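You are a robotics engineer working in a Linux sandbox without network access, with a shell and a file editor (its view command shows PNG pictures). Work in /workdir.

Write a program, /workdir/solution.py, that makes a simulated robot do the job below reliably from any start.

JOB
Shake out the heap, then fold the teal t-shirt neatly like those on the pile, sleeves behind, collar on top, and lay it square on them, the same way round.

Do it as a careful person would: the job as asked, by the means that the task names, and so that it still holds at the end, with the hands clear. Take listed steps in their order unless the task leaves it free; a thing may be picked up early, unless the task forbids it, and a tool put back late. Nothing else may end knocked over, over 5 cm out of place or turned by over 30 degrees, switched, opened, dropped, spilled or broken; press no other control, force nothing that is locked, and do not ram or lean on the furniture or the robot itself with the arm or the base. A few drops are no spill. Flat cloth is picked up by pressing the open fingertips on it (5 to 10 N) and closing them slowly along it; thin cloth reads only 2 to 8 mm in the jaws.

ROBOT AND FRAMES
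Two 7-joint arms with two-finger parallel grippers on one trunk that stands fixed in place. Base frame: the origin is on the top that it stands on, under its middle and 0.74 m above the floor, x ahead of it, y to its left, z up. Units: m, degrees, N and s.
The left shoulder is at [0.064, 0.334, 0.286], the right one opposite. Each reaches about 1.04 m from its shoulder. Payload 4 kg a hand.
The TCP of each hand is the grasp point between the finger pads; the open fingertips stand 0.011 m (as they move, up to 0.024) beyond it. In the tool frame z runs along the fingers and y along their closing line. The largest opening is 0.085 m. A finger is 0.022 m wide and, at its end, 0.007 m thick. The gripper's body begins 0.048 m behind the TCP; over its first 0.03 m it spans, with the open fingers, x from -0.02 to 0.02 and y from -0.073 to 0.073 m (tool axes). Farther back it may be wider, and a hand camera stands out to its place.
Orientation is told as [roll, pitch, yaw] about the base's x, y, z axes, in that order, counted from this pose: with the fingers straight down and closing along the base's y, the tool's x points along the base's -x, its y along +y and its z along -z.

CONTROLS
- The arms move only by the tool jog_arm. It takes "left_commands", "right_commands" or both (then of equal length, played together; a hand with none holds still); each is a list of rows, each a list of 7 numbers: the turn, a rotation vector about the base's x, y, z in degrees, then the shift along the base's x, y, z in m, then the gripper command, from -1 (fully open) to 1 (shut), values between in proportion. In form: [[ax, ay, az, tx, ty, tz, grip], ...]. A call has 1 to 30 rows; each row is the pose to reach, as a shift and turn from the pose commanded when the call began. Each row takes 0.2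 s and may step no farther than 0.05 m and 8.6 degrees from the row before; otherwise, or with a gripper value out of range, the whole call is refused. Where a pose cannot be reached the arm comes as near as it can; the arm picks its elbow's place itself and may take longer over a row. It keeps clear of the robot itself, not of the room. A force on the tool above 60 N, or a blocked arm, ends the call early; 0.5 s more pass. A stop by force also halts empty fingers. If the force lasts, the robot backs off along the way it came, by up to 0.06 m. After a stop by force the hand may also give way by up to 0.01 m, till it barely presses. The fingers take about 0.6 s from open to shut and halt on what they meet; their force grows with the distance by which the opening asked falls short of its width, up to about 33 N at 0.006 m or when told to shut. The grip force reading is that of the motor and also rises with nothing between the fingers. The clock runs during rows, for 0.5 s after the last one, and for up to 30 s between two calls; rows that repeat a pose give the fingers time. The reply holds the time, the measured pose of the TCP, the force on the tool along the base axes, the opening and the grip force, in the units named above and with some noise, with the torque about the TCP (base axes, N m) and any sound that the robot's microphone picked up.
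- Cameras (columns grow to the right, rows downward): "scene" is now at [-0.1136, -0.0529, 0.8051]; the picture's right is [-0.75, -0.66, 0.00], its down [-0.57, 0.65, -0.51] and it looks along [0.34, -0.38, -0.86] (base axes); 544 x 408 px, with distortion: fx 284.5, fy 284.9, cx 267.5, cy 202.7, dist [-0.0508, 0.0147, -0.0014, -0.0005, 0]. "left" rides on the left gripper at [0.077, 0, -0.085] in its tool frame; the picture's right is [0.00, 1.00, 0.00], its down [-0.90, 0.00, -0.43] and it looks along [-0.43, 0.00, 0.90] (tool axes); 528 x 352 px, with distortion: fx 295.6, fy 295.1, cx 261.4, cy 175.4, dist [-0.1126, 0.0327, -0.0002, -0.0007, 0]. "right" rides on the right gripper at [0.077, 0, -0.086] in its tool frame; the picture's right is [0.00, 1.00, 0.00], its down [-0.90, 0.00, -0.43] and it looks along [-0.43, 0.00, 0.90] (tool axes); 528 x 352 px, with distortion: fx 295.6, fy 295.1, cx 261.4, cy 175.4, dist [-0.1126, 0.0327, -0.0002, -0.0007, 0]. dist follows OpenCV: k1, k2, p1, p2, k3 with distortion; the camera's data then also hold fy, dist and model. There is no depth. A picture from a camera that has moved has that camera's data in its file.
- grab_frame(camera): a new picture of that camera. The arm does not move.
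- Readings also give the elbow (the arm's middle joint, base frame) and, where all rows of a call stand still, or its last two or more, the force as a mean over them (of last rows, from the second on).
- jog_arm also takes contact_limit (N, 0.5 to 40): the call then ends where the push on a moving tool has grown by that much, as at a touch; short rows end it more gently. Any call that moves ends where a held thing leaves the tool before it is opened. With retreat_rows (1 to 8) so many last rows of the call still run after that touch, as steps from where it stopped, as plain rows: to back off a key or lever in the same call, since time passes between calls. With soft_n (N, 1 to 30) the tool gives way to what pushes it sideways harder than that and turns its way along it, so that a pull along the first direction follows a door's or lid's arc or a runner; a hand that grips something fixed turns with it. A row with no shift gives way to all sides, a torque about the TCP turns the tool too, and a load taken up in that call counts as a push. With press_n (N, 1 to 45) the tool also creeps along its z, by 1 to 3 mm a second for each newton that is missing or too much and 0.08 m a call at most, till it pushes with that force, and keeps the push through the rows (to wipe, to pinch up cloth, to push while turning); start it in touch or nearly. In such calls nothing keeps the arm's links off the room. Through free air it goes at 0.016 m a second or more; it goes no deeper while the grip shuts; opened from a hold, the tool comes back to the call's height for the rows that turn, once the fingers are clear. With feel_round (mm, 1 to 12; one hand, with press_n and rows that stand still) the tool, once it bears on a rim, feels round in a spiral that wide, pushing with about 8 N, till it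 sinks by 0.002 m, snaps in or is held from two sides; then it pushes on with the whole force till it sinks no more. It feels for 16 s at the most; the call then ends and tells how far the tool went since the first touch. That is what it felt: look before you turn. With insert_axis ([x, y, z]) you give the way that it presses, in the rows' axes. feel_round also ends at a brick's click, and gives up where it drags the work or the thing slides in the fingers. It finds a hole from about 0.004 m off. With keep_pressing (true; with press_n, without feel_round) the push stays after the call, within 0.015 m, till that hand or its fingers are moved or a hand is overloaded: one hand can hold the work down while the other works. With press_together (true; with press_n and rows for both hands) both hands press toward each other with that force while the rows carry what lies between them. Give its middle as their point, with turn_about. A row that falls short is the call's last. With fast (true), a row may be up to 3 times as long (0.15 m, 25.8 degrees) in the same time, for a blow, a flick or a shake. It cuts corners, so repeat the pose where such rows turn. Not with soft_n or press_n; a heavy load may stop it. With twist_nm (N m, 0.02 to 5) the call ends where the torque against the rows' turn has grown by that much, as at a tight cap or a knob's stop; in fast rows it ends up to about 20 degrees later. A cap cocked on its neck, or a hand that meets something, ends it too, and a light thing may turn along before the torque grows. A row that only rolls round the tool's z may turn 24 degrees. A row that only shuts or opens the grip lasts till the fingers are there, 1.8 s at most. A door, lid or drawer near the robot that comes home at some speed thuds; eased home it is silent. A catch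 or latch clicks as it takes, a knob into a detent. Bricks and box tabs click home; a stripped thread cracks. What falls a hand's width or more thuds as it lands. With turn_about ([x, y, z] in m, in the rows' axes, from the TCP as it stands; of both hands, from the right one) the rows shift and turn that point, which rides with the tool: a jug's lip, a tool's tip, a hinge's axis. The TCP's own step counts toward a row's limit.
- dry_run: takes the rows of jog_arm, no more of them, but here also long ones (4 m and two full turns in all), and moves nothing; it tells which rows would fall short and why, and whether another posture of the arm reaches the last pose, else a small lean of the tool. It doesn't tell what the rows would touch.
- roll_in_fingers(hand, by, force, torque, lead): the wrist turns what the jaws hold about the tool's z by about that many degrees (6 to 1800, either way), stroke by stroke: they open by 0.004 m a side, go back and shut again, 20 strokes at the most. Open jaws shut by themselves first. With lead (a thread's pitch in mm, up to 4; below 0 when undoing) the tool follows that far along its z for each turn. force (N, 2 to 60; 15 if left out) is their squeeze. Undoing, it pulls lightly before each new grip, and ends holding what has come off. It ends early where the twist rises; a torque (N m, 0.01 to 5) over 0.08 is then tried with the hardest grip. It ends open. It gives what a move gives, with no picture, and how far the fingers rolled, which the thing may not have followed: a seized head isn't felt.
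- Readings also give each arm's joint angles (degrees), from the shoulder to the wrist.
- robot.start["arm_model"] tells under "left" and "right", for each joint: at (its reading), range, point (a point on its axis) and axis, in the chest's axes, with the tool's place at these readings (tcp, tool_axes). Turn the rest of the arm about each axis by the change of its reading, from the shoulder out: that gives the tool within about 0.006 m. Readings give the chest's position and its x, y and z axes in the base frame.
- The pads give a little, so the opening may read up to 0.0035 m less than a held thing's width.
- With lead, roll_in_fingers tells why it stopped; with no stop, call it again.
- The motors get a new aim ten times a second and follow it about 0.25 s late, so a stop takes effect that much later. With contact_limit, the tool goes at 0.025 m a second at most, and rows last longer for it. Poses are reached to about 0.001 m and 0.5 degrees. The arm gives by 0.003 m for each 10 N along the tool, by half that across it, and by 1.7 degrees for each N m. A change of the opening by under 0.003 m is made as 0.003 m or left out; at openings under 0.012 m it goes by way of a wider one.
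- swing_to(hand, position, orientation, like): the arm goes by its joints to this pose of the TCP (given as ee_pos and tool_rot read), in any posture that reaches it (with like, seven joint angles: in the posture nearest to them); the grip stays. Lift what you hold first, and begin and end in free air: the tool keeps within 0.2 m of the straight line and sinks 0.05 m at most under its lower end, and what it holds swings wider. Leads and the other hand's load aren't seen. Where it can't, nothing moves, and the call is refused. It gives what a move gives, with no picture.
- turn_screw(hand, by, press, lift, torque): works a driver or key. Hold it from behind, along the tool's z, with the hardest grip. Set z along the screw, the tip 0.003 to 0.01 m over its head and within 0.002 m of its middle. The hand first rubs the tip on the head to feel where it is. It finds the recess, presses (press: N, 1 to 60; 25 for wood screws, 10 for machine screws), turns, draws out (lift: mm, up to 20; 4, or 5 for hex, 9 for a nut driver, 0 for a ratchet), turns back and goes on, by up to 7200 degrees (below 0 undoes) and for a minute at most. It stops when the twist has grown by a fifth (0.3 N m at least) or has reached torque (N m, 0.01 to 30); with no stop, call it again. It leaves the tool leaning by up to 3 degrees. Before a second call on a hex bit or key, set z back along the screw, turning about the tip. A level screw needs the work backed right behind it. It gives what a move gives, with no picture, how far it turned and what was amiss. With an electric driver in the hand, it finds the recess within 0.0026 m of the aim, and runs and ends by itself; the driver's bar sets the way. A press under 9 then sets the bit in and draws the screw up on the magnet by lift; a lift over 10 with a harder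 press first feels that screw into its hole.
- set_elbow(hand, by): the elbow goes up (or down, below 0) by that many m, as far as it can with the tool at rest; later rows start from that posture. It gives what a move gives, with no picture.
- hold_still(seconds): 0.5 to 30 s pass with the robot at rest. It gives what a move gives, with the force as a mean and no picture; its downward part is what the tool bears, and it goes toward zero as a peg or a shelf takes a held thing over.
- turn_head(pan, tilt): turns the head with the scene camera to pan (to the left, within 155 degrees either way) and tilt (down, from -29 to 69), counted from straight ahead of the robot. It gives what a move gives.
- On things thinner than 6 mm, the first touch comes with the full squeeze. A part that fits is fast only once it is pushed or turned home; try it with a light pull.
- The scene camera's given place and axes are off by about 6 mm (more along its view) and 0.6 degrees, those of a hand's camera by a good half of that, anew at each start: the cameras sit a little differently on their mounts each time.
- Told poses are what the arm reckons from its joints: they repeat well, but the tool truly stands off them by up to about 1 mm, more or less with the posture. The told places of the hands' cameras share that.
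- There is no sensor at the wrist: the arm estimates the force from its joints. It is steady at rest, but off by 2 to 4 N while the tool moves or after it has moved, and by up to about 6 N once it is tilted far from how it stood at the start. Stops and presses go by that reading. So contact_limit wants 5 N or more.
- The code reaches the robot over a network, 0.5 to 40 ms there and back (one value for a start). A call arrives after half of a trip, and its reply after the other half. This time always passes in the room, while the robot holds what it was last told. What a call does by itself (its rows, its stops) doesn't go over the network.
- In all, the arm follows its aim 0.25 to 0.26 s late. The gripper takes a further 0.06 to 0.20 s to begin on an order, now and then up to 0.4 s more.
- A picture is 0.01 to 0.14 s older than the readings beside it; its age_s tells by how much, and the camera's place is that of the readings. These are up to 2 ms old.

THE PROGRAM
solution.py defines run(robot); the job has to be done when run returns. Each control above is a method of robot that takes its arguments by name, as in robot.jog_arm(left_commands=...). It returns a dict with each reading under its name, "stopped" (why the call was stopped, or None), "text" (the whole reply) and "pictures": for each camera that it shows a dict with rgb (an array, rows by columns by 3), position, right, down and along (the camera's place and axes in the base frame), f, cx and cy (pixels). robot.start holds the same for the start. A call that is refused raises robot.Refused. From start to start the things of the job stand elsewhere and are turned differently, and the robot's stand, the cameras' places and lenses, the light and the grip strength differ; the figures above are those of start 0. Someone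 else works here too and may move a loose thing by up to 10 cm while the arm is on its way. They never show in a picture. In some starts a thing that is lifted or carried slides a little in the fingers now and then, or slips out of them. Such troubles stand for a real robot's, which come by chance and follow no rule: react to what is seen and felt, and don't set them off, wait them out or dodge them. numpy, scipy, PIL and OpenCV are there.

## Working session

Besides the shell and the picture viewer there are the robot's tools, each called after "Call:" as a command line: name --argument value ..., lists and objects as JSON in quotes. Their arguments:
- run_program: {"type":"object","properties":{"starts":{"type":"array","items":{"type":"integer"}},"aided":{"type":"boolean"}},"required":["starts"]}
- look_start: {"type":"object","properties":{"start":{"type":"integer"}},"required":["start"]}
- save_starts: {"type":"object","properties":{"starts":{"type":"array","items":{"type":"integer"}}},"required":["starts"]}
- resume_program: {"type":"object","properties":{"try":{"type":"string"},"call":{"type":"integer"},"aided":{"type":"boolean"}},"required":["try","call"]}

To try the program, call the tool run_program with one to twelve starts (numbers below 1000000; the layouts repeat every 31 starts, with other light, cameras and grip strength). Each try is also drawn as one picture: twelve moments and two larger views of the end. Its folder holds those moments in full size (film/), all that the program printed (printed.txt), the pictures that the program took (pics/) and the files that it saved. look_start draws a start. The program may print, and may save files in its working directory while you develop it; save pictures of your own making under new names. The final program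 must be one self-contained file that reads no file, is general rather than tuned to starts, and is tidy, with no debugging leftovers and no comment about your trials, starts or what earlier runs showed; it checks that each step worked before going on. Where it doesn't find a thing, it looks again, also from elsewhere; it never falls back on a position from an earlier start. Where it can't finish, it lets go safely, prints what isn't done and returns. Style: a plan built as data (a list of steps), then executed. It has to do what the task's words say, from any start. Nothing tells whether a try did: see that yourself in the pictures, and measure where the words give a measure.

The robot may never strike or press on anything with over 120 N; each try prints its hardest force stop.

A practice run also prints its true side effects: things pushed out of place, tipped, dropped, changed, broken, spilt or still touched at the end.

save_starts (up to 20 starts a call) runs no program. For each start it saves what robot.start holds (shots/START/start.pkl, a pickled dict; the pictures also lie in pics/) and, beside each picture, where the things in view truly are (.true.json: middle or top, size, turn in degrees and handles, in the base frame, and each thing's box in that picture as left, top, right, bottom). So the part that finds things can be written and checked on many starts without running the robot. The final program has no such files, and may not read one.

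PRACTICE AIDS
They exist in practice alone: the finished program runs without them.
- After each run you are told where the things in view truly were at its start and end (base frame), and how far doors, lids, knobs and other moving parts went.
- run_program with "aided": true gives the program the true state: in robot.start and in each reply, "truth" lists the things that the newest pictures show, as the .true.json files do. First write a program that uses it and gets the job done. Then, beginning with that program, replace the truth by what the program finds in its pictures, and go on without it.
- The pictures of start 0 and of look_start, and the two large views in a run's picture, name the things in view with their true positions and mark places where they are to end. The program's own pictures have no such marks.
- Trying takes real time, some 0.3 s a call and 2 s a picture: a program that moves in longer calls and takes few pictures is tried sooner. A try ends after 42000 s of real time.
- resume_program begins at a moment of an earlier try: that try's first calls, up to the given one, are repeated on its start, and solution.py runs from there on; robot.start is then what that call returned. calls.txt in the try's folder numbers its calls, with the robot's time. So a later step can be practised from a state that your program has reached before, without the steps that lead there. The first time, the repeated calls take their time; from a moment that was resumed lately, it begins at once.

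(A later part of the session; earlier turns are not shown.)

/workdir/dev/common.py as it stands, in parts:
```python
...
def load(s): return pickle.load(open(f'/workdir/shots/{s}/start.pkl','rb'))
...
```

View /workdir/pics/ortho0.png

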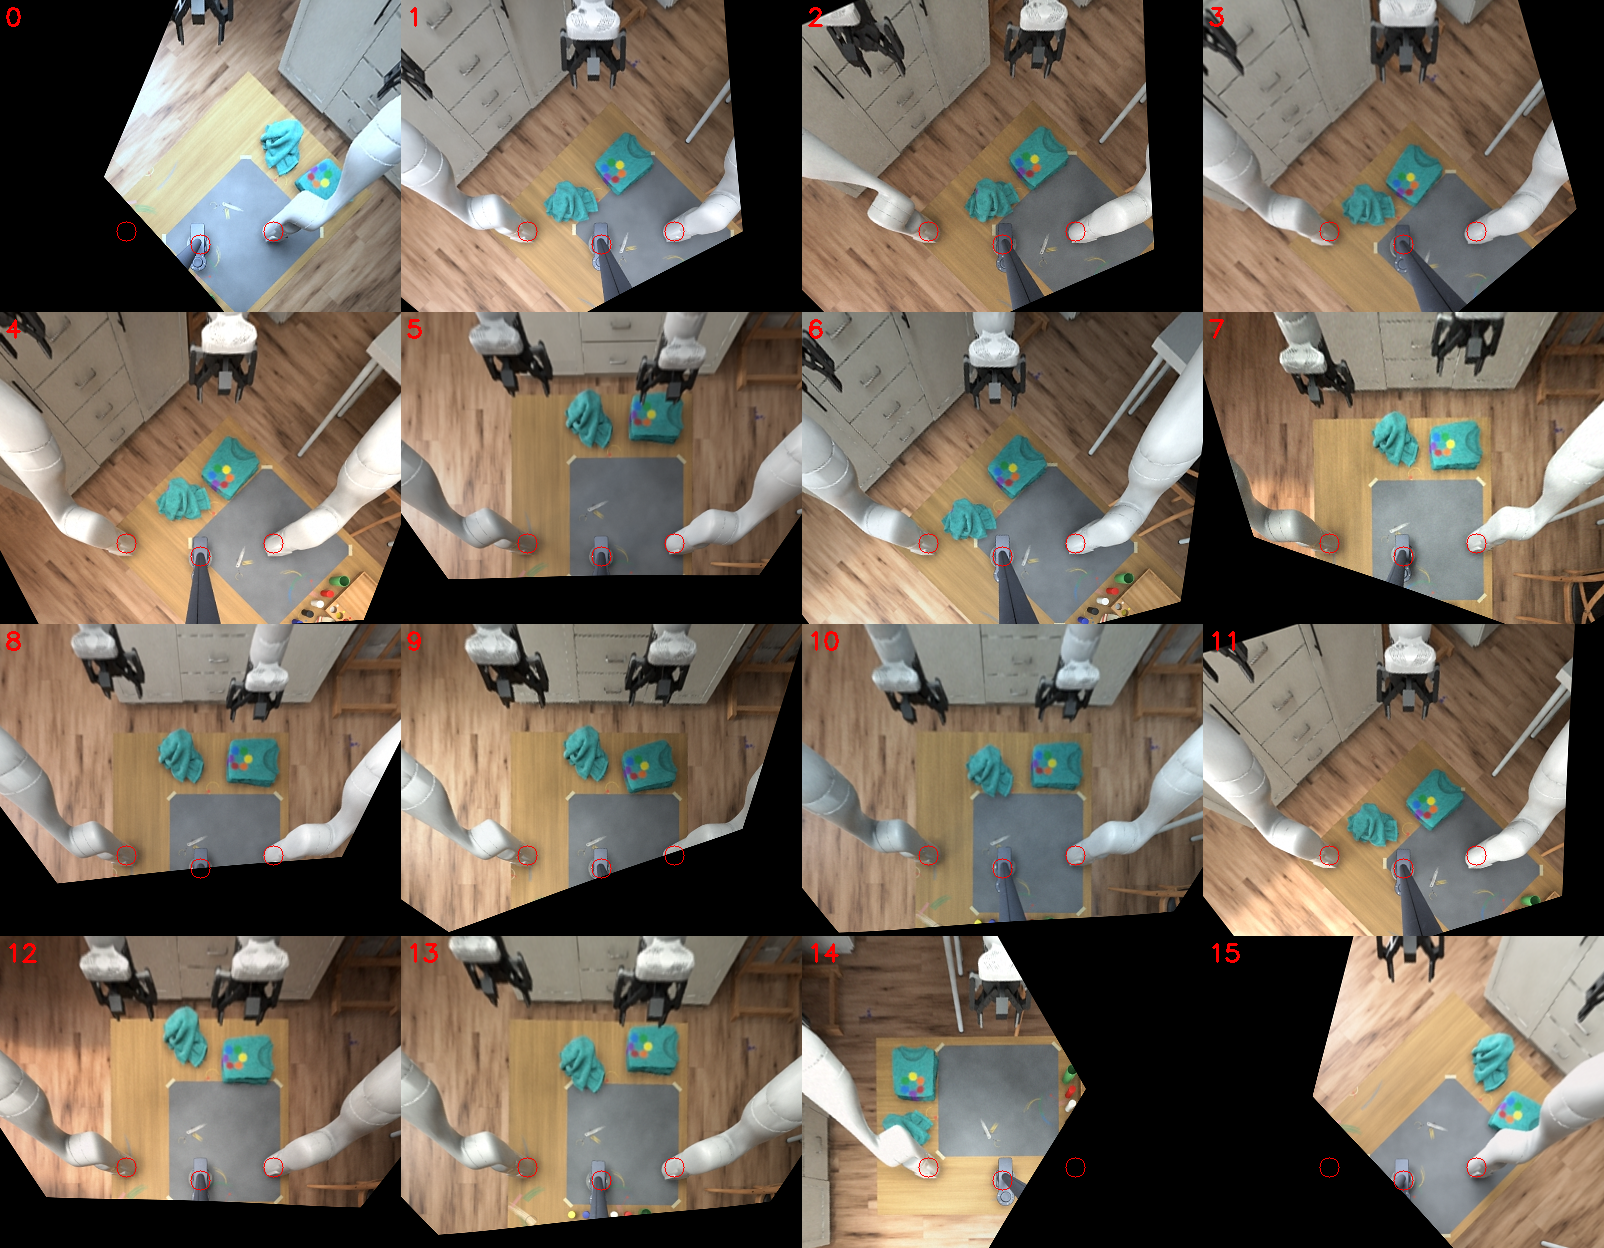

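View /workdir/pics/ortho1.png

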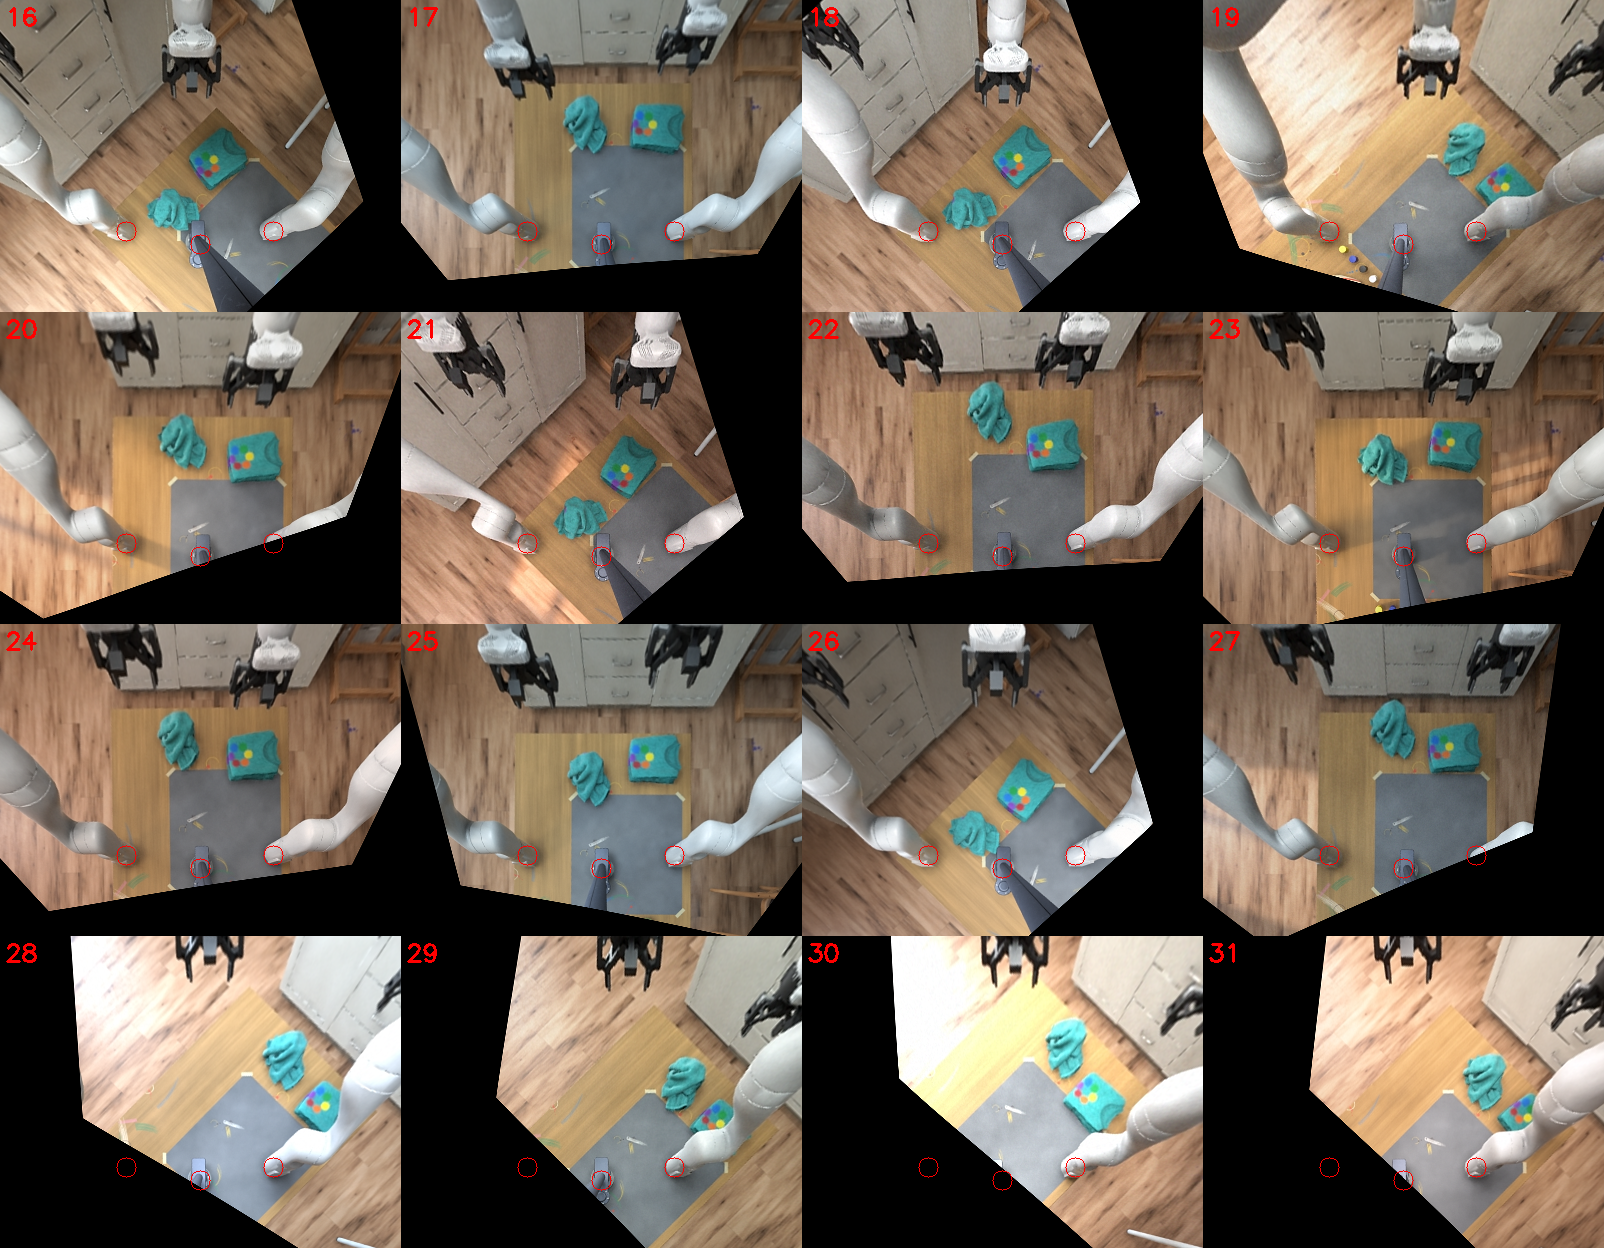

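```bash
cd /workdir/dev; cat > lib0.py <<'E'
import time, json
import numpy as np, cv2
from scipy.spatial.transform import Rotation as Rot, Slerp
R0 = np.diag([-1.0, 1.0, -1.0])
def rpy(r, p, y): return Rot.from_euler('xyz', [r, p, y], degrees=True).as_matrix() @ R0
def down(yaw): return rpy(0, 0, yaw)
class Bot:
    def __init__(s, robot):
        s.r = robot; s.last = robot.start
        s.grip = {h: (1.0 if s.last[h+'_width'] < 0.02 else 1-2*s.last[h+'_width']/0.085) for h in ('left', 'right')}
        s.grip = {h: float(np.clip(g,-1,1)) for h,g in s.grip.items()}
    def pos(s, h): return np.array(s.last[h + '_ee_pos'], float)
    def rot(s, h): return rpy(*s.last[h + '_tool_rot'])
    def call(s, name, **kw):
        t=time.time()
        out = getattr(s.r, name)(**kw)
        if 'left_ee_pos' in out: s.last = out
        if out.get('stopped'): print('   STOP', name, out['stopped'])
        return out
    def play(s, paths, **kw):
        """paths: hand -> list of (pos, R, grip)"""
        n = max(len(p) for p in paths.values())
        for a in range(0, n, 30):
            cmd = {}
            for h, p in paths.items():
                p = p + [p[-1]] * (n - len(p))
                p0, r0 = s.pos(h), s.rot(h)
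                cmd[h + '_commands'] = [[*np.degrees(Rot.from_matrix(R @ r0.T).as_rotvec()).tolist(), *(np.array(q) - p0).tolist(), float(g)] for q, R, g in p[a:a + 30]]
                s.grip[h] = p[min(a+29,n-1)][2]
            out = s.call('jog_arm', **cmd, **kw)
            if out['stopped']: break
        return out
    def move(s, step=0.04, turn=7.5, hold=0, kw={}, **goals):
        n = 1; G={}
        for h, g in goals.items():
            g = list(g) + [None] * (3 - len(g))
            q = s.pos(h) if g[0] is None else np.array(g[0], float)
            R = s.rot(h) if g[1] is None else g[1]
            G[h] = (q, R, s.grip[h] if g[2] is None else g[2])
            n = max(n, int(np.ceil(np.linalg.norm(q - s.pos(h)) / step)), int(np.ceil(np.degrees(Rot.from_matrix(R @ s.rot(h).T).magnitude()) / turn)))
        paths = {}
        for h, (q, R, g) in G.items():
            p0, r0 = s.pos(h), s.rot(h); v = Rot.from_matrix(R @ r0.T).as_rotvec()
            paths[h] = [(p0 + (q - p0) * t, Rot.from_rotvec(v * t).as_matrix() @ r0, g) for t in [*np.arange(1, n + 1) / n] + [1] * hold]
        out= s.play(paths, **kw)
        for h,(q,R,g) in G.items():
            e=np.linalg.norm(s.pos(h)-q)
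            if e>0.01 and not kw: print('   short',h,round(e,3), out['text'][:200])
        return out
    def pic(s, cam): 
        out=s.call('grab_frame', camera=cam); s.truth=out.get('truth'); return out['pictures'][cam]
    def show(s, tag=''):
        L=s.last
        print(tag, 't', L['time_s'], *[f"{h[0]}: {L[h+'_ee_pos']} {L[h+'_tool_rot']} F{L[h+'_contact_force']} w{L[h+'_width']} g{L[h+'_gripper_force']}" for h in ('left','right')])
    def shirt(s):
        T=s.last.get('truth') or []
        if isinstance(T,dict): T=T['things']
        for t in T:
            if t['name']=='teal t-shirt': return t
E
cat > e1.py <<'E'
def run(robot):
    b=Bot(robot); t0=time.time()
    print(robot.start['truth'])
    sh=b.shirt(); c=np.array(sh['centre'])
    out=b.move(left=([c[0]-0.03,c[1],0.22],down(0)), right=([0.44,-0.235,0.2],down(0)))
    print(out['text']); print(list(out.keys()), list(out['pictures'].keys()), time.time()-t0)
    b.pic('left'); b.pic('right'); print(time.time()-t0)
    b.move(left=([c[0],c[1],0.12],down(0),-0.5), right=([0.35,-0.45,0.3],down(0)))
    b.move(left=([c[0],c[1],0.03],down(0),-0.5)); b.show('down')
    b.move(left=(None,None,1),hold=3); b.show('shut'); print(time.time()-t0)
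    b.move(left=([0.45,0.1,0.55],down(0))); b.show('up'); print(time.time()-t0)
    b.call('turn_head',pan=10,tilt=45)
    b.pic('scene'); print(b.shirt()); print(time.time()-t0)
    b.move(right=([0.45,-0.35,0.3],Rot.from_euler('z',90,degrees=True).as_matrix()@rpy(0,-60,0))); b.show('look')
    b.pic('right'); print(b.shirt()); print(time.time()-t0)
E
cat lib0.py e1.py > ../solution.py
```

```text
(no output)
```

Call:
run_program --starts '[8]' --aided true

```text
start 8: the program ran to its end; ended at 18 s after 11 calls; force stops 0; side effects: class tee is still touched; picture: runs/004_start8/film.png
truly, at the start (base frame, m): teal t-shirt middle [0.497, 0.089, 0.031], its own corners (two of the hem, then the upper outer ends) [[0.483, 0.166, 0.001], [0.499, 0.095, 0.002], [0.401, 0.029, 0.001], [0.567, 0.15, 0.001]], the middle of its top edge [0.481, 0.002, 0.005], 20% lying open; folded teal t-shirt middle [0.472, -0.235, 0.031], turned 179.0 degrees; folded teal t-shirt middle [0.462, -0.233, 0.01], turned 176.0 degrees
truly, at the end (base frame, m): teal t-shirt middle [0.446, 0.113, 0.441], its own corners (two of the hem, then the upper outer ends) [[0.405, 0.16, 0.372], [0.441, 0.11, 0.467], [0.388, 0.091, 0.371], [0.501, 0.14, 0.292]], the middle of its top edge [0.455, 0.091, 0.358], 13% lying open; folded teal t-shirt middle [0.472, -0.235, 0.031], turned 179.0 degrees; folded teal t-shirt middle [0.462, -0.233, 0.01], turned 176.0 degrees
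: [-0.0, -0.0, 0.2857]
chest axes: [[1.0, -0.0001, 0.0], [0.0001, 1.0, 0.0], [0.0, 0.0, 1.0]]
head pan, tilt: [5.4, 48.9]
['stopped', 'text', 'time_s', 'left_ee_pos', 'left_tool_rot', 'left_contact_force', 'left_moment', 'left_width', 'left_gripper_force', 'left_joint angles', 'left_elbow', 'right_ee_pos', 'right_tool_rot', 'right_contact_force', 'right_moment', 'right_width', 'right_gripper_force', 'right_joint angles', 'right_elbow', "left joints allow a turn about the tool's z of", "right joints allow a turn about the tool's z of", 'chest position', 'chest axes', 'head pan, tilt', 'truth', 'pictures'] [] 1.0143067836761475
1.821439266204834
down t 5.8 l: [0.498, 0.0865, 0.0348] [-0.9, -0.5, -0.4] F[-1.8, -0.4, 12.1] w0.0657 g4.1 r: [0.3498, -0.4499, 0.3001] [0.0, 0.0, -0.1] F[-0.5, 0.4, 1.1] w0.0852 g0.1
shut t 8.7 l: [0.5001, 0.0844, 0.0408] [-1.0, -1.0, -0.4] F[-0.2, -3.7, 18.9] w0.012 g22.4 r: [0.3497, -0.4499, 0.3001] [0.0, 0.0, -0.1] F[-0.3, 0.3, 1.0] w0.0852 g0.0
80.03434133529663
   short left 0.041 time_s: 14.6
left_ee_pos: [0.448, 0.105, 0.5098]
left_tool_rot: [-0.3, -0.7, 0.4]
left_contact_force: [-0.6, 0.0, -0.4]
left_moment: [0.01, 0.08, -0.25]
left_width: 0.0108
left_gripper_force: 18.8
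lef
up t 14.6 l: [0.448, 0.105, 0.5098] [-0.3, -0.7, 0.4] F[-0.6, 0.0, -0.4] w0.0108 g18.8 r: [0.3498, -0.4499, 0.3] [0.0, 0.0, -0.1] F[-0.4, 0.5, 1.0] w0.0852 g0.2
173.89256358146667
{'name': 'teal t-shirt', 'centre': [0.445, 0.113, 0.441], 'corners': [[0.438, 0.039, 0.42], [0.519, 0.117, 0.329], [0.41, 0.181, 0.424], [0.34, 0.105, 0.439]], 'top_z': 0.533, 'own_corners': [[0.404, 0.16, 0.372], [0.441, 0.11, 0.467], [0.388, 0.091, 0.371], [0.502, 0.14, 0.292]], 'lies_open': 0.13, 'neck': [0.455, 0.09, 0.359]}
189.52037596702576
   short right 0.038 time_s: 18.4
left_ee_pos: [0.4482, 0.1052, 0.5097]
left_tool_rot: [-0.3, -0.7, 0.5]
left_contact_force: [-0.6, 0.1, -0.5]
left_moment: [-0.01, 0.1, -0.27]
left_width: 0.0108
left_gripper_force: 19.5
l
look t 18.4 l: [0.4482, 0.1052, 0.5097] [-0.3, -0.7, 0.5] F[-0.6, 0.1, -0.5] w0.0108 g19.5 r: [0.4234, -0.3767, 0.2997] [13.6, -44.0, 56.6] F[-1.7, 1.3, 1.2] w0.0852 g0.1
{'name': 'teal t-shirt', 'centre': [0.446, 0.113, 0.441], 'corners': [[0.438, 0.039, 0.42], [0.519, 0.117, 0.329], [0.41, 0.181, 0.424], [0.34, 0.106, 0.439]], 'top_z': 0.533, 'own_corners': [[0.405, 0.16, 0.372], [0.441, 0.11, 0.467], [0.388, 0.091, 0.371], [0.501, 0.14, 0.292]], 'lies_open': 0.13, 'neck': [0.455, 0.091, 0.358]}
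223.42672562599182
```

```bash
cd /workdir; ls -R runs/004_start8; cat runs/004_start8/calls.txt; head -c 2500 runs/004_start8/printed.txt; ps aux | head -20
```

```text
runs/004_start8:
calls.txt
film
film.png
pics
printed.txt
solution.py

runs/004_start8/film:
00_0s.png
01_0s.png
02_6s.png
03_6s.png
04_6s.png
05_15s.png
06_15s.png
07_16s.png
08_16s.png
09_16s.png
10_18s.png
11_18s.png

runs/004_start8/pics:
000_left.json
000_left.png
000_right.json
000_right.png
000_scene.json
000_scene.png
002_left.json
002_left.png
003_right.json
003_right.png
011_scene.json
011_scene.png
013_right.json
013_right.png
1 1.5 s jog_arm
2 1.5 s grab_frame
3 1.5 s grab_frame
4 4.1 s jog_arm
5 5.8 s jog_arm
6 8.7 s jog_arm
7 14.6 s jog_arm
8 15.7 s turn_head
9 15.7 s grab_frame
10 18.4 s jog_arm
11 18.4 s grab_frame
[{'name': 'teal t-shirt', 'centre': [0.497, 0.089, 0.031], 'corners': [[0.462, -0.015, 0.002], [0.586, 0.133, 0.005], [0.537, 0.194, 0.004], [0.384, 0.027, 0.011]], 'top_z': 0.109, 'own_corners': [[0.483, 0.166, 0.001], [0.499, 0.095, 0.002], [0.401, 0.029, 0.001], [0.567, 0.15, 0.001]], 'lies_open': 0.2, 'neck': [0.481, 0.002, 0.005]}, {'name': 'folded teal t-shirt', 'centre': [0.472, -0.235, 0.031], 'size': [0.189, 0.229, 0.021], 'yaw': 179.0, 'tilt': 0, 'foot_top_z': [0.021, 0.042]}, {'name': 'folded teal t-shirt', 'centre': [0.462, -0.233, 0.01], 'size': [0.189, 0.229, 0.021], 'yaw': 176.0, 'tilt': 0, 'foot_top_z': [-0.002, 0.022]}]
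time_s: 1.5
left_ee_pos: [0.4671, 0.0887, 0.2202]
left_tool_rot: [0.1, 0.0, 0.0]
left_contact_force: [-0.6, 1.8, 0.7]
left_moment: [-0.31, -0.2, -0.09]
left_width: 0.0852
left_gripper_force: 0.0
left_joint angles: [3.3, 33.7, -44.5, 87.2, 24.7, 69.4, 128.1]
left_elbow: [0.29, 0.324, 0.6381]
right_ee_pos: [0.4394, -0.2352, 0.2001]
right_tool_rot: [0.1, 0.0, -0.1]
right_contact_force: [-2.9, 1.9, -1.8]
right_moment: [-0.45, -0.28, 0.11]
right_width: 0.0852
right_gripper_force: 0.0
right_joint angles: [-11.3, 21.8, -33.6, 105.0, 14.0, 57.4, 151.9]
right_elbow: [0.209, -0.366, 0.6779]
left joints allow a turn about the tool's z of: [80.0, -360.0]
right joints allow a turn about the tool's z of: [360.0, -80.0]
chest position: [-0.0, -0.0, 0.2857]
chest axes: [[1.0, -0.0001, 0.0], [0.0001, 1.0, 0.0], [0.0, 0.0, 1.0]]
head pan, tilt: [5.4, 48.9]
['stopped', 'text', 'time_s', 'left_ee_pos', 'left_tool_rot', 'left_contact_force', 'left_moment', 'left_width', 'left_gripper_force', 'left_joint angles', 'left_elbow', 'right_ee_pos', 'right_tool_rot', 'right_contact_force', 'right_moment', 'right_width', 'right_gripper_force', 'right_joint angles', 'right_elbow', "left joints allow a turn about the tool's z of", "right joints allow a turn about the tool's z of", 'chest position', 'chest axes', 'head pan, tilt', 'truth', 'pictures'] [] 1.0143067836761475
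1.821439266204834
down t 5.8 l: [0.498, 0.0865, 0.0348] [-0.9, -0.5, -0.4] F[-1.8, -0.4, 12.1] w0.0657 g4.1 r: [0.3498, -0.4499, 0.3001] [0.0, 0.0, -0.1] F[-0.5, 0.4, 1.1] w0.0852 g0.1
shut t 8.7 l: [0.5001, 0.0844, 0.0408] [-1.0, -1.0, -0.4] F[-0.2, -3.7, 18.9] w0.012 g22.4 r: [0.3497, -0.4499, 0.3001] [0.0, 0.0, -0.1] F[-0.3, 0.3, 1.0] w0.0852 g0.0
80.03434133529663
   short left 0.041 time_s: 14.6
left_ee_pos: [0.448, 0.105, 0.5098]
left_tool_rot: [-0.3, -0.7, 0.4]
left_contact_force:USER       PID %CPU %MEM    VSZ   RSS TTY      STAT START   TIME COMMAND
root         1  0.3  0.3  64468 12588 ?        S<Ll 22:06   0:02 /process_api --firecracker-init --addr 0.0.0.0:2024 --max-ws-buffer-size 32768 --block-local-connections --log-vsock-port 5002 --control-vsock-port 5001 --listen-vsock-port 2024 --tcp-readiness-only --auth-required
root         2  0.0  0.0      0     0 ?        S    22:06   0:00 [kthreadd]
root         3  0.0  0.0      0     0 ?        S    22:06   0:00 [pool_workqueue_release]
root         4  0.0  0.0      0     0 ?        I<   22:06   0:00 [kworker/R-rcu_gp]
root         5  0.0  0.0      0     0 ?        I<   22:06   0:00 [kworker/R-sync_wq]
root         6  0.0  0.0      0     0 ?        I<   22:06   0:00 [kworker/R-kvfree_rcu_reclaim]
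root         7  0.0  0.0      0     0 ?        I<   22:06   0:00 [kworker/R-slub_flushwq]
root         8  0.0  0.0      0     0 ?        I<   22:06   0:00 [kworker/R-netns]
root        10  0.0  0.0      0     0 ?        I<   22:06   0:00 [kworker/0:0H-kblockd]
root        11  0.0  0.0      0     0 ?        I    22:06   0:00 [kworker/0:1-virtio_vsock]
root        13  0.0  0.0      0     0 ?        I<   22:06   0:00 [kworker/R-mm_percpu_wq]
root        14  0.0  0.0      0     0 ?        S    22:06   0:00 [ksoftirqd/0]
root        15  0.0  0.0      0     0 ?        R    22:06   0:00 [rcu_preempt]
root        16  0.0  0.0      0     0 ?        S    22:06   0:00 [rcu_exp_par_gp_kthread_worker/0]
root        17  0.0  0.0      0     0 ?        S    22:06   0:00 [rcu_exp_gp_kthread_worker]
root        18  0.0  0.0      0     0 ?        S    22:06   0:00 [migration/0]
root        19  0.0  0.0      0     0 ?        I<   22:06   0:00 [kworker/R-vmap_drain]
root        20  0.0  0.0      0     0 ?        I<   22:06   0:00 [kworker/R-vmap_drain_helpers]
root        21  0.0  0.0      0     0 ?        S    22:06   0:00 [cpuhp/0]
```

View /workdir/runs/004_start8/film.png

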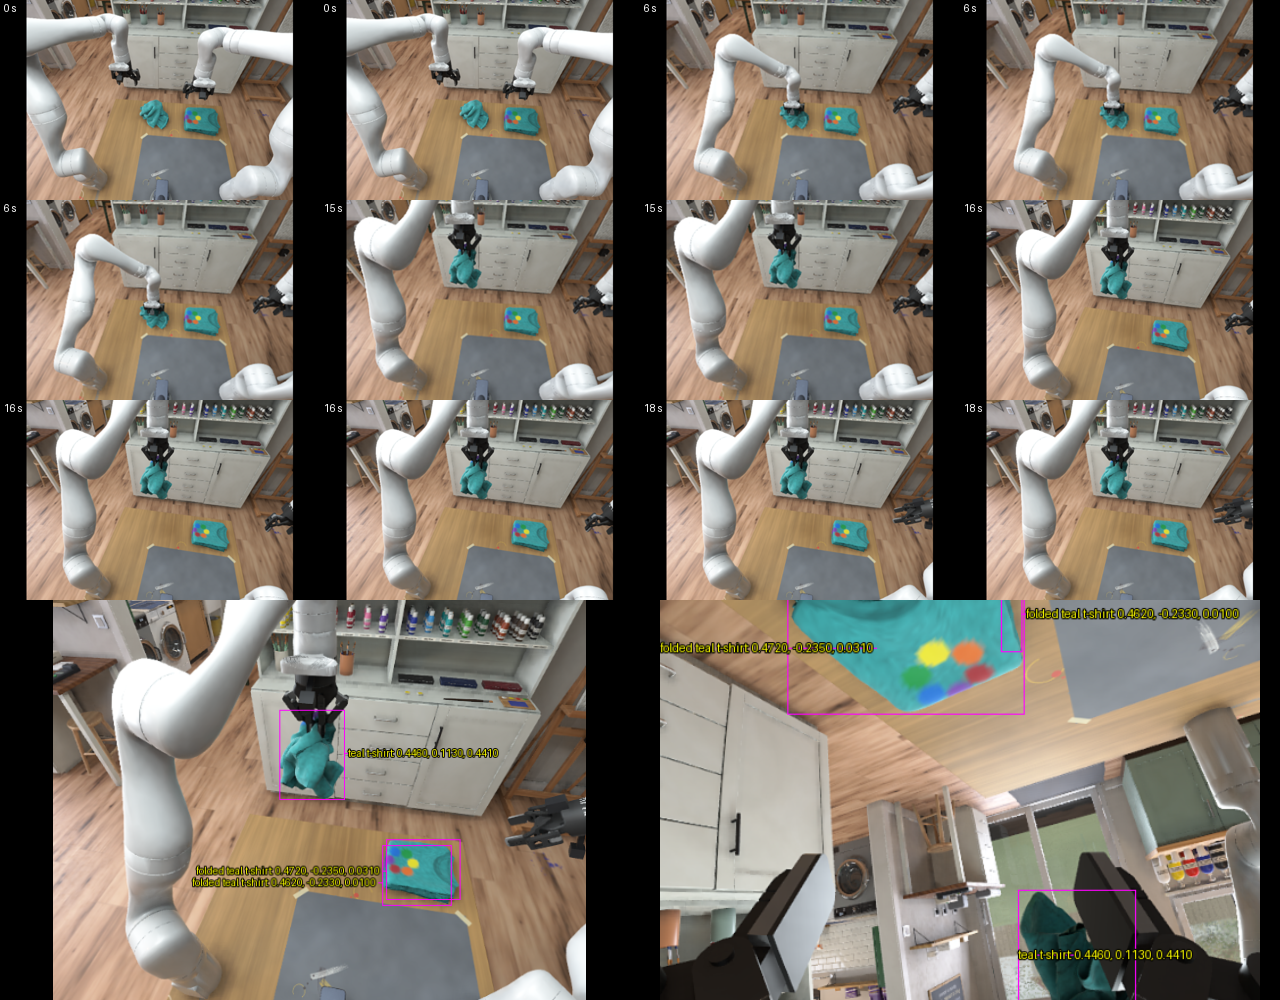

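```bash
cd /workdir; python3 -c "
import cv2, numpy as np
a=cv2.imread('runs/004_start8/pics/002_left.png');b=cv2.imread('runs/004_start8/pics/003_right.png')
a=cv2.resize(a[20:320,100:420][::-1,::-1],None,fx=2.5,fy=2.5,interpolation=cv2.INTER_CUBIC);b=cv2.resize(b[20:320,100:420][::-1,::-1],None,fx=2.5,fy=2.5,interpolation=cv2.INTER_CUBIC)
cv2.imwrite('pics/v.png',np.hstack([a,b]))"
```

```text
(no output)
```

View /workdir/pics/v.png

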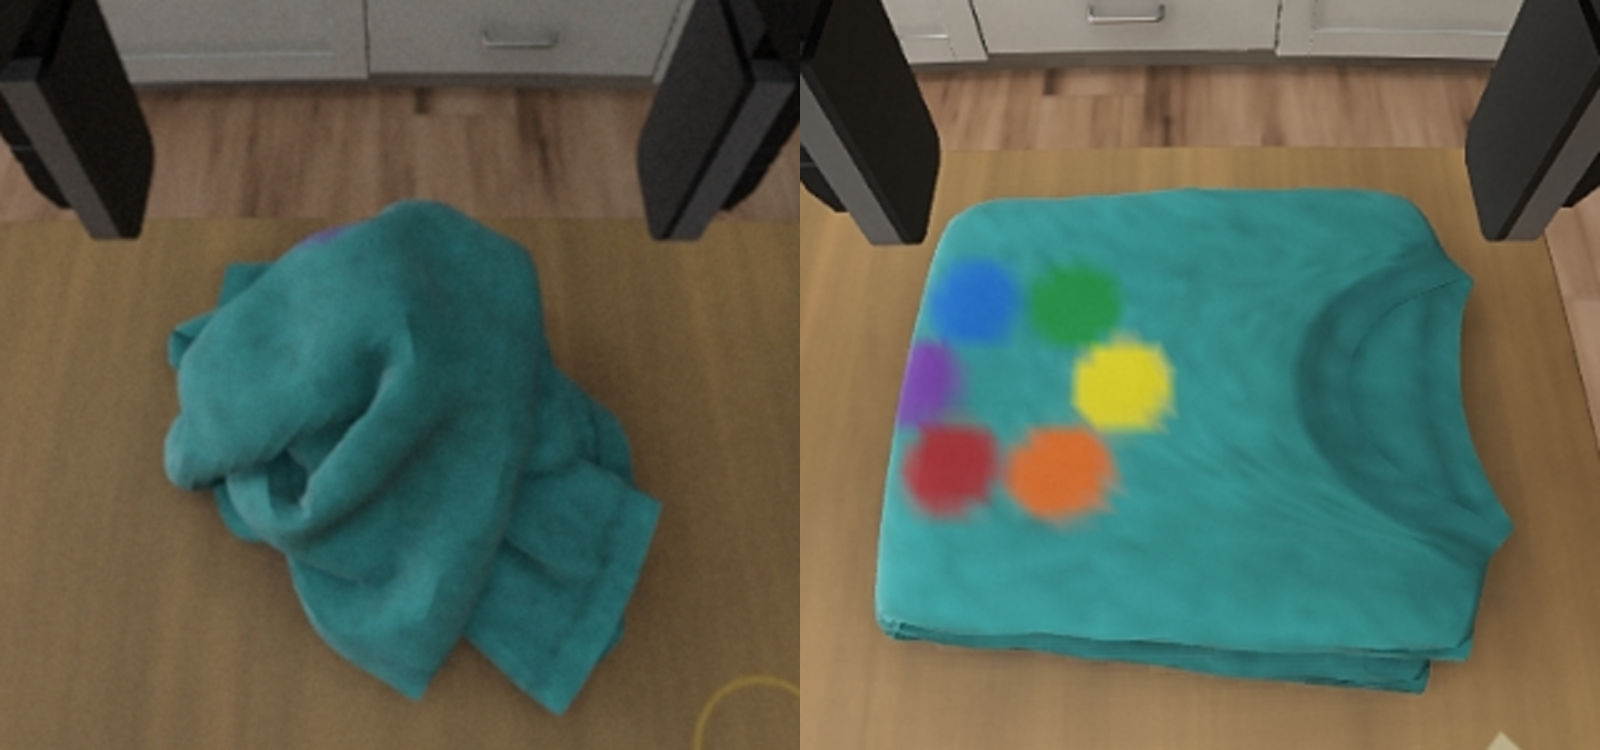

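```bash
cd /workdir/dev; which gcc cc g++ clang tcc rustc go; python3 -V; python3 - <<'E'
from common import *
ids={}
for s in range(31):
    d=load(s); ids[s]=[round(v,2) for v in d['left_ee_pos']+d['right_ee_pos']]
open('ids.py','w').write('IDS='+repr(ids)+'''
def which(robot):
    v=np.array(robot.start['left_ee_pos']+robot.start['right_ee_pos'])
    return min(IDS,key=lambda s:np.abs(np.array(IDS[s])-v).sum())
''')
for s in (0,31,62,1,32): d=load(s); print(s,d['left_ee_pos'],d['right_ee_pos'],d['head pan, tilt'] if 'head pan, tilt' in d else '')
E
cat > e2.py <<'E'
def frame(z, y):
    z=np.array(z,float); z/=np.linalg.norm(z); y=np.array(y,float); y-=z*(y@z); y/=np.linalg.norm(y)
    return np.stack([np.cross(y,z),y,z],1)
def yawfor(d):
    a=np.degrees(np.arctan2(d[1],d[0]))-90
    return (a+90)%180-90
def pinch(b,h,q,yaw,op=0.045,n=7):
    g=1-2*op/0.085
    b.move(**{h:([q[0],q[1],0.14],down(yaw),g)})
    b.move(**{h:([q[0],q[1],0.03],down(yaw),g)}); b.show('pre')
    b.pic(h)
    rows=[[0,0,0,0,0,0,g]]*3+[[0,0,0,0,0,0,float(x)] for x in np.linspace(g,1,7)[1:]]+[[0,0,0,0,0,0,1]]
    o=b.call('jog_arm',**{h+'_commands':rows},press_n=n); b.grip[h]=1; b.show('pinched'); print(o['text'][:100], o['text'][-200:])
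    b.pic(h)
def run(robot):
    b=Bot(robot); t0=time.time(); s=which(robot); print('start',s, time.strftime('%X'))
    sh=b.shirt(); oc=np.array(sh['own_corners']); c=np.array(sh['centre'])
    d=oc[3]-oc[2]; d/=np.linalg.norm(d); p=np.array([-d[1],d[0],0])
    q2=oc[2]+0.025*(c-oc[2])/np.linalg.norm(c-oc[2])
    b.call('turn_head',pan=0,tilt=48)
    if s in (12,27):
        q3=oc[3]+0.015*(c-oc[3])/np.linalg.norm(c-oc[3])
        pinch(b,'right',q2,yawfor(p))
        print(time.time()-t0)
        b.move(right=(b.pos('right')+[-0.08,-0.08,0.12],)); b.pic('scene'); sh=b.shirt(); print(sh)
        oc=np.array(sh['own_corners']); c=np.array(sh['centre'])
        q3=oc[3]+0.015*(c-oc[3])/np.linalg.norm(c-oc[3])
        pinch(b,'left',q3,yawfor(p))
        b.move(left=([0.5,0.2,0.48],down(0)),right=([0.5,-0.2,0.48],down(0))); b.show('up'); b.pic('scene'); print(b.shirt()); print(time.time()-t0)
        b.move(left=([0.5,0.27,0.48],down(0)),right=([0.5,-0.27,0.48],down(0)),kw=dict(contact_limit=6)); b.show('wide'); b.pic('scene'); print(b.shirt()); print(time.time()-t0)
    else:
        pinch(b,'right',q2,yawfor(p if s==22 else d),op=0.03 if s==22 else 0.05)
        print(time.time()-t0)
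        b.move(right=([0.5,0.0,0.35],down(0)),left=([0.45,0.45,0.35],)); b.pic('scene'); print(b.shirt())
        b.move(right=([0.55,0.0,0.7],rpy(0,-50,0))); b.show('up'); b.pic('scene'); print(b.shirt()); print(time.time()-t0)
        rows=[[0,0,0,0,0,z,1] for z in (-0.12,0,-0.12,0,0)]
        b.call('jog_arm',right_commands=rows,fast=True); b.show('shaken'); b.pic('scene'); print(b.shirt()); print(time.time()-t0)
    print(time.strftime('%X'))
E
cat lib0.py ids.py e2.py > ../solution.py
```

```text
Python 3.13.15
0 [0.4584, -0.0307, 0.3725] [0.4235, -0.6223, 0.2646] [-48.8, 59.3]
31 [0.4569, -0.0478, 0.3719] [0.3869, -0.4934, 0.3195] [-43.8, 46.7]
62 [0.4585, -0.0307, 0.3698] [0.4375, -0.499, 0.3536] [-24.8, 50.7]
1 [0.3773, 0.5219, 0.3176] [0.3756, 0.025, 0.3448] [28.0, 64.5]
32 [0.344, 0.4874, 0.3684] [0.3696, 0.0704, 0.2828] [8.5, 67.7]
which: no gcc in (/usr/local/sbin:/usr/local/bin:/usr/sbin:/usr/bin:/sbin:/bin)
which: no cc in (/usr/local/sbin:/usr/local/bin:/usr/sbin:/usr/bin:/sbin:/bin)
which: no g++ in (/usr/local/sbin:/usr/local/bin:/usr/sbin:/usr/bin:/sbin:/bin)
which: no clang in (/usr/local/sbin:/usr/local/bin:/usr/sbin:/usr/bin:/sbin:/bin)
which: no tcc in (/usr/local/sbin:/usr/local/bin:/usr/sbin:/usr/bin:/sbin:/bin)
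which: no rustc in (/usr/local/sbin:/usr/local/bin:/usr/sbin:/usr/bin:/sbin:/bin)
which: no go in (/usr/local/sbin:/usr/local/bin:/usr/sbin:/usr/bin:/sbin:/bin)
```

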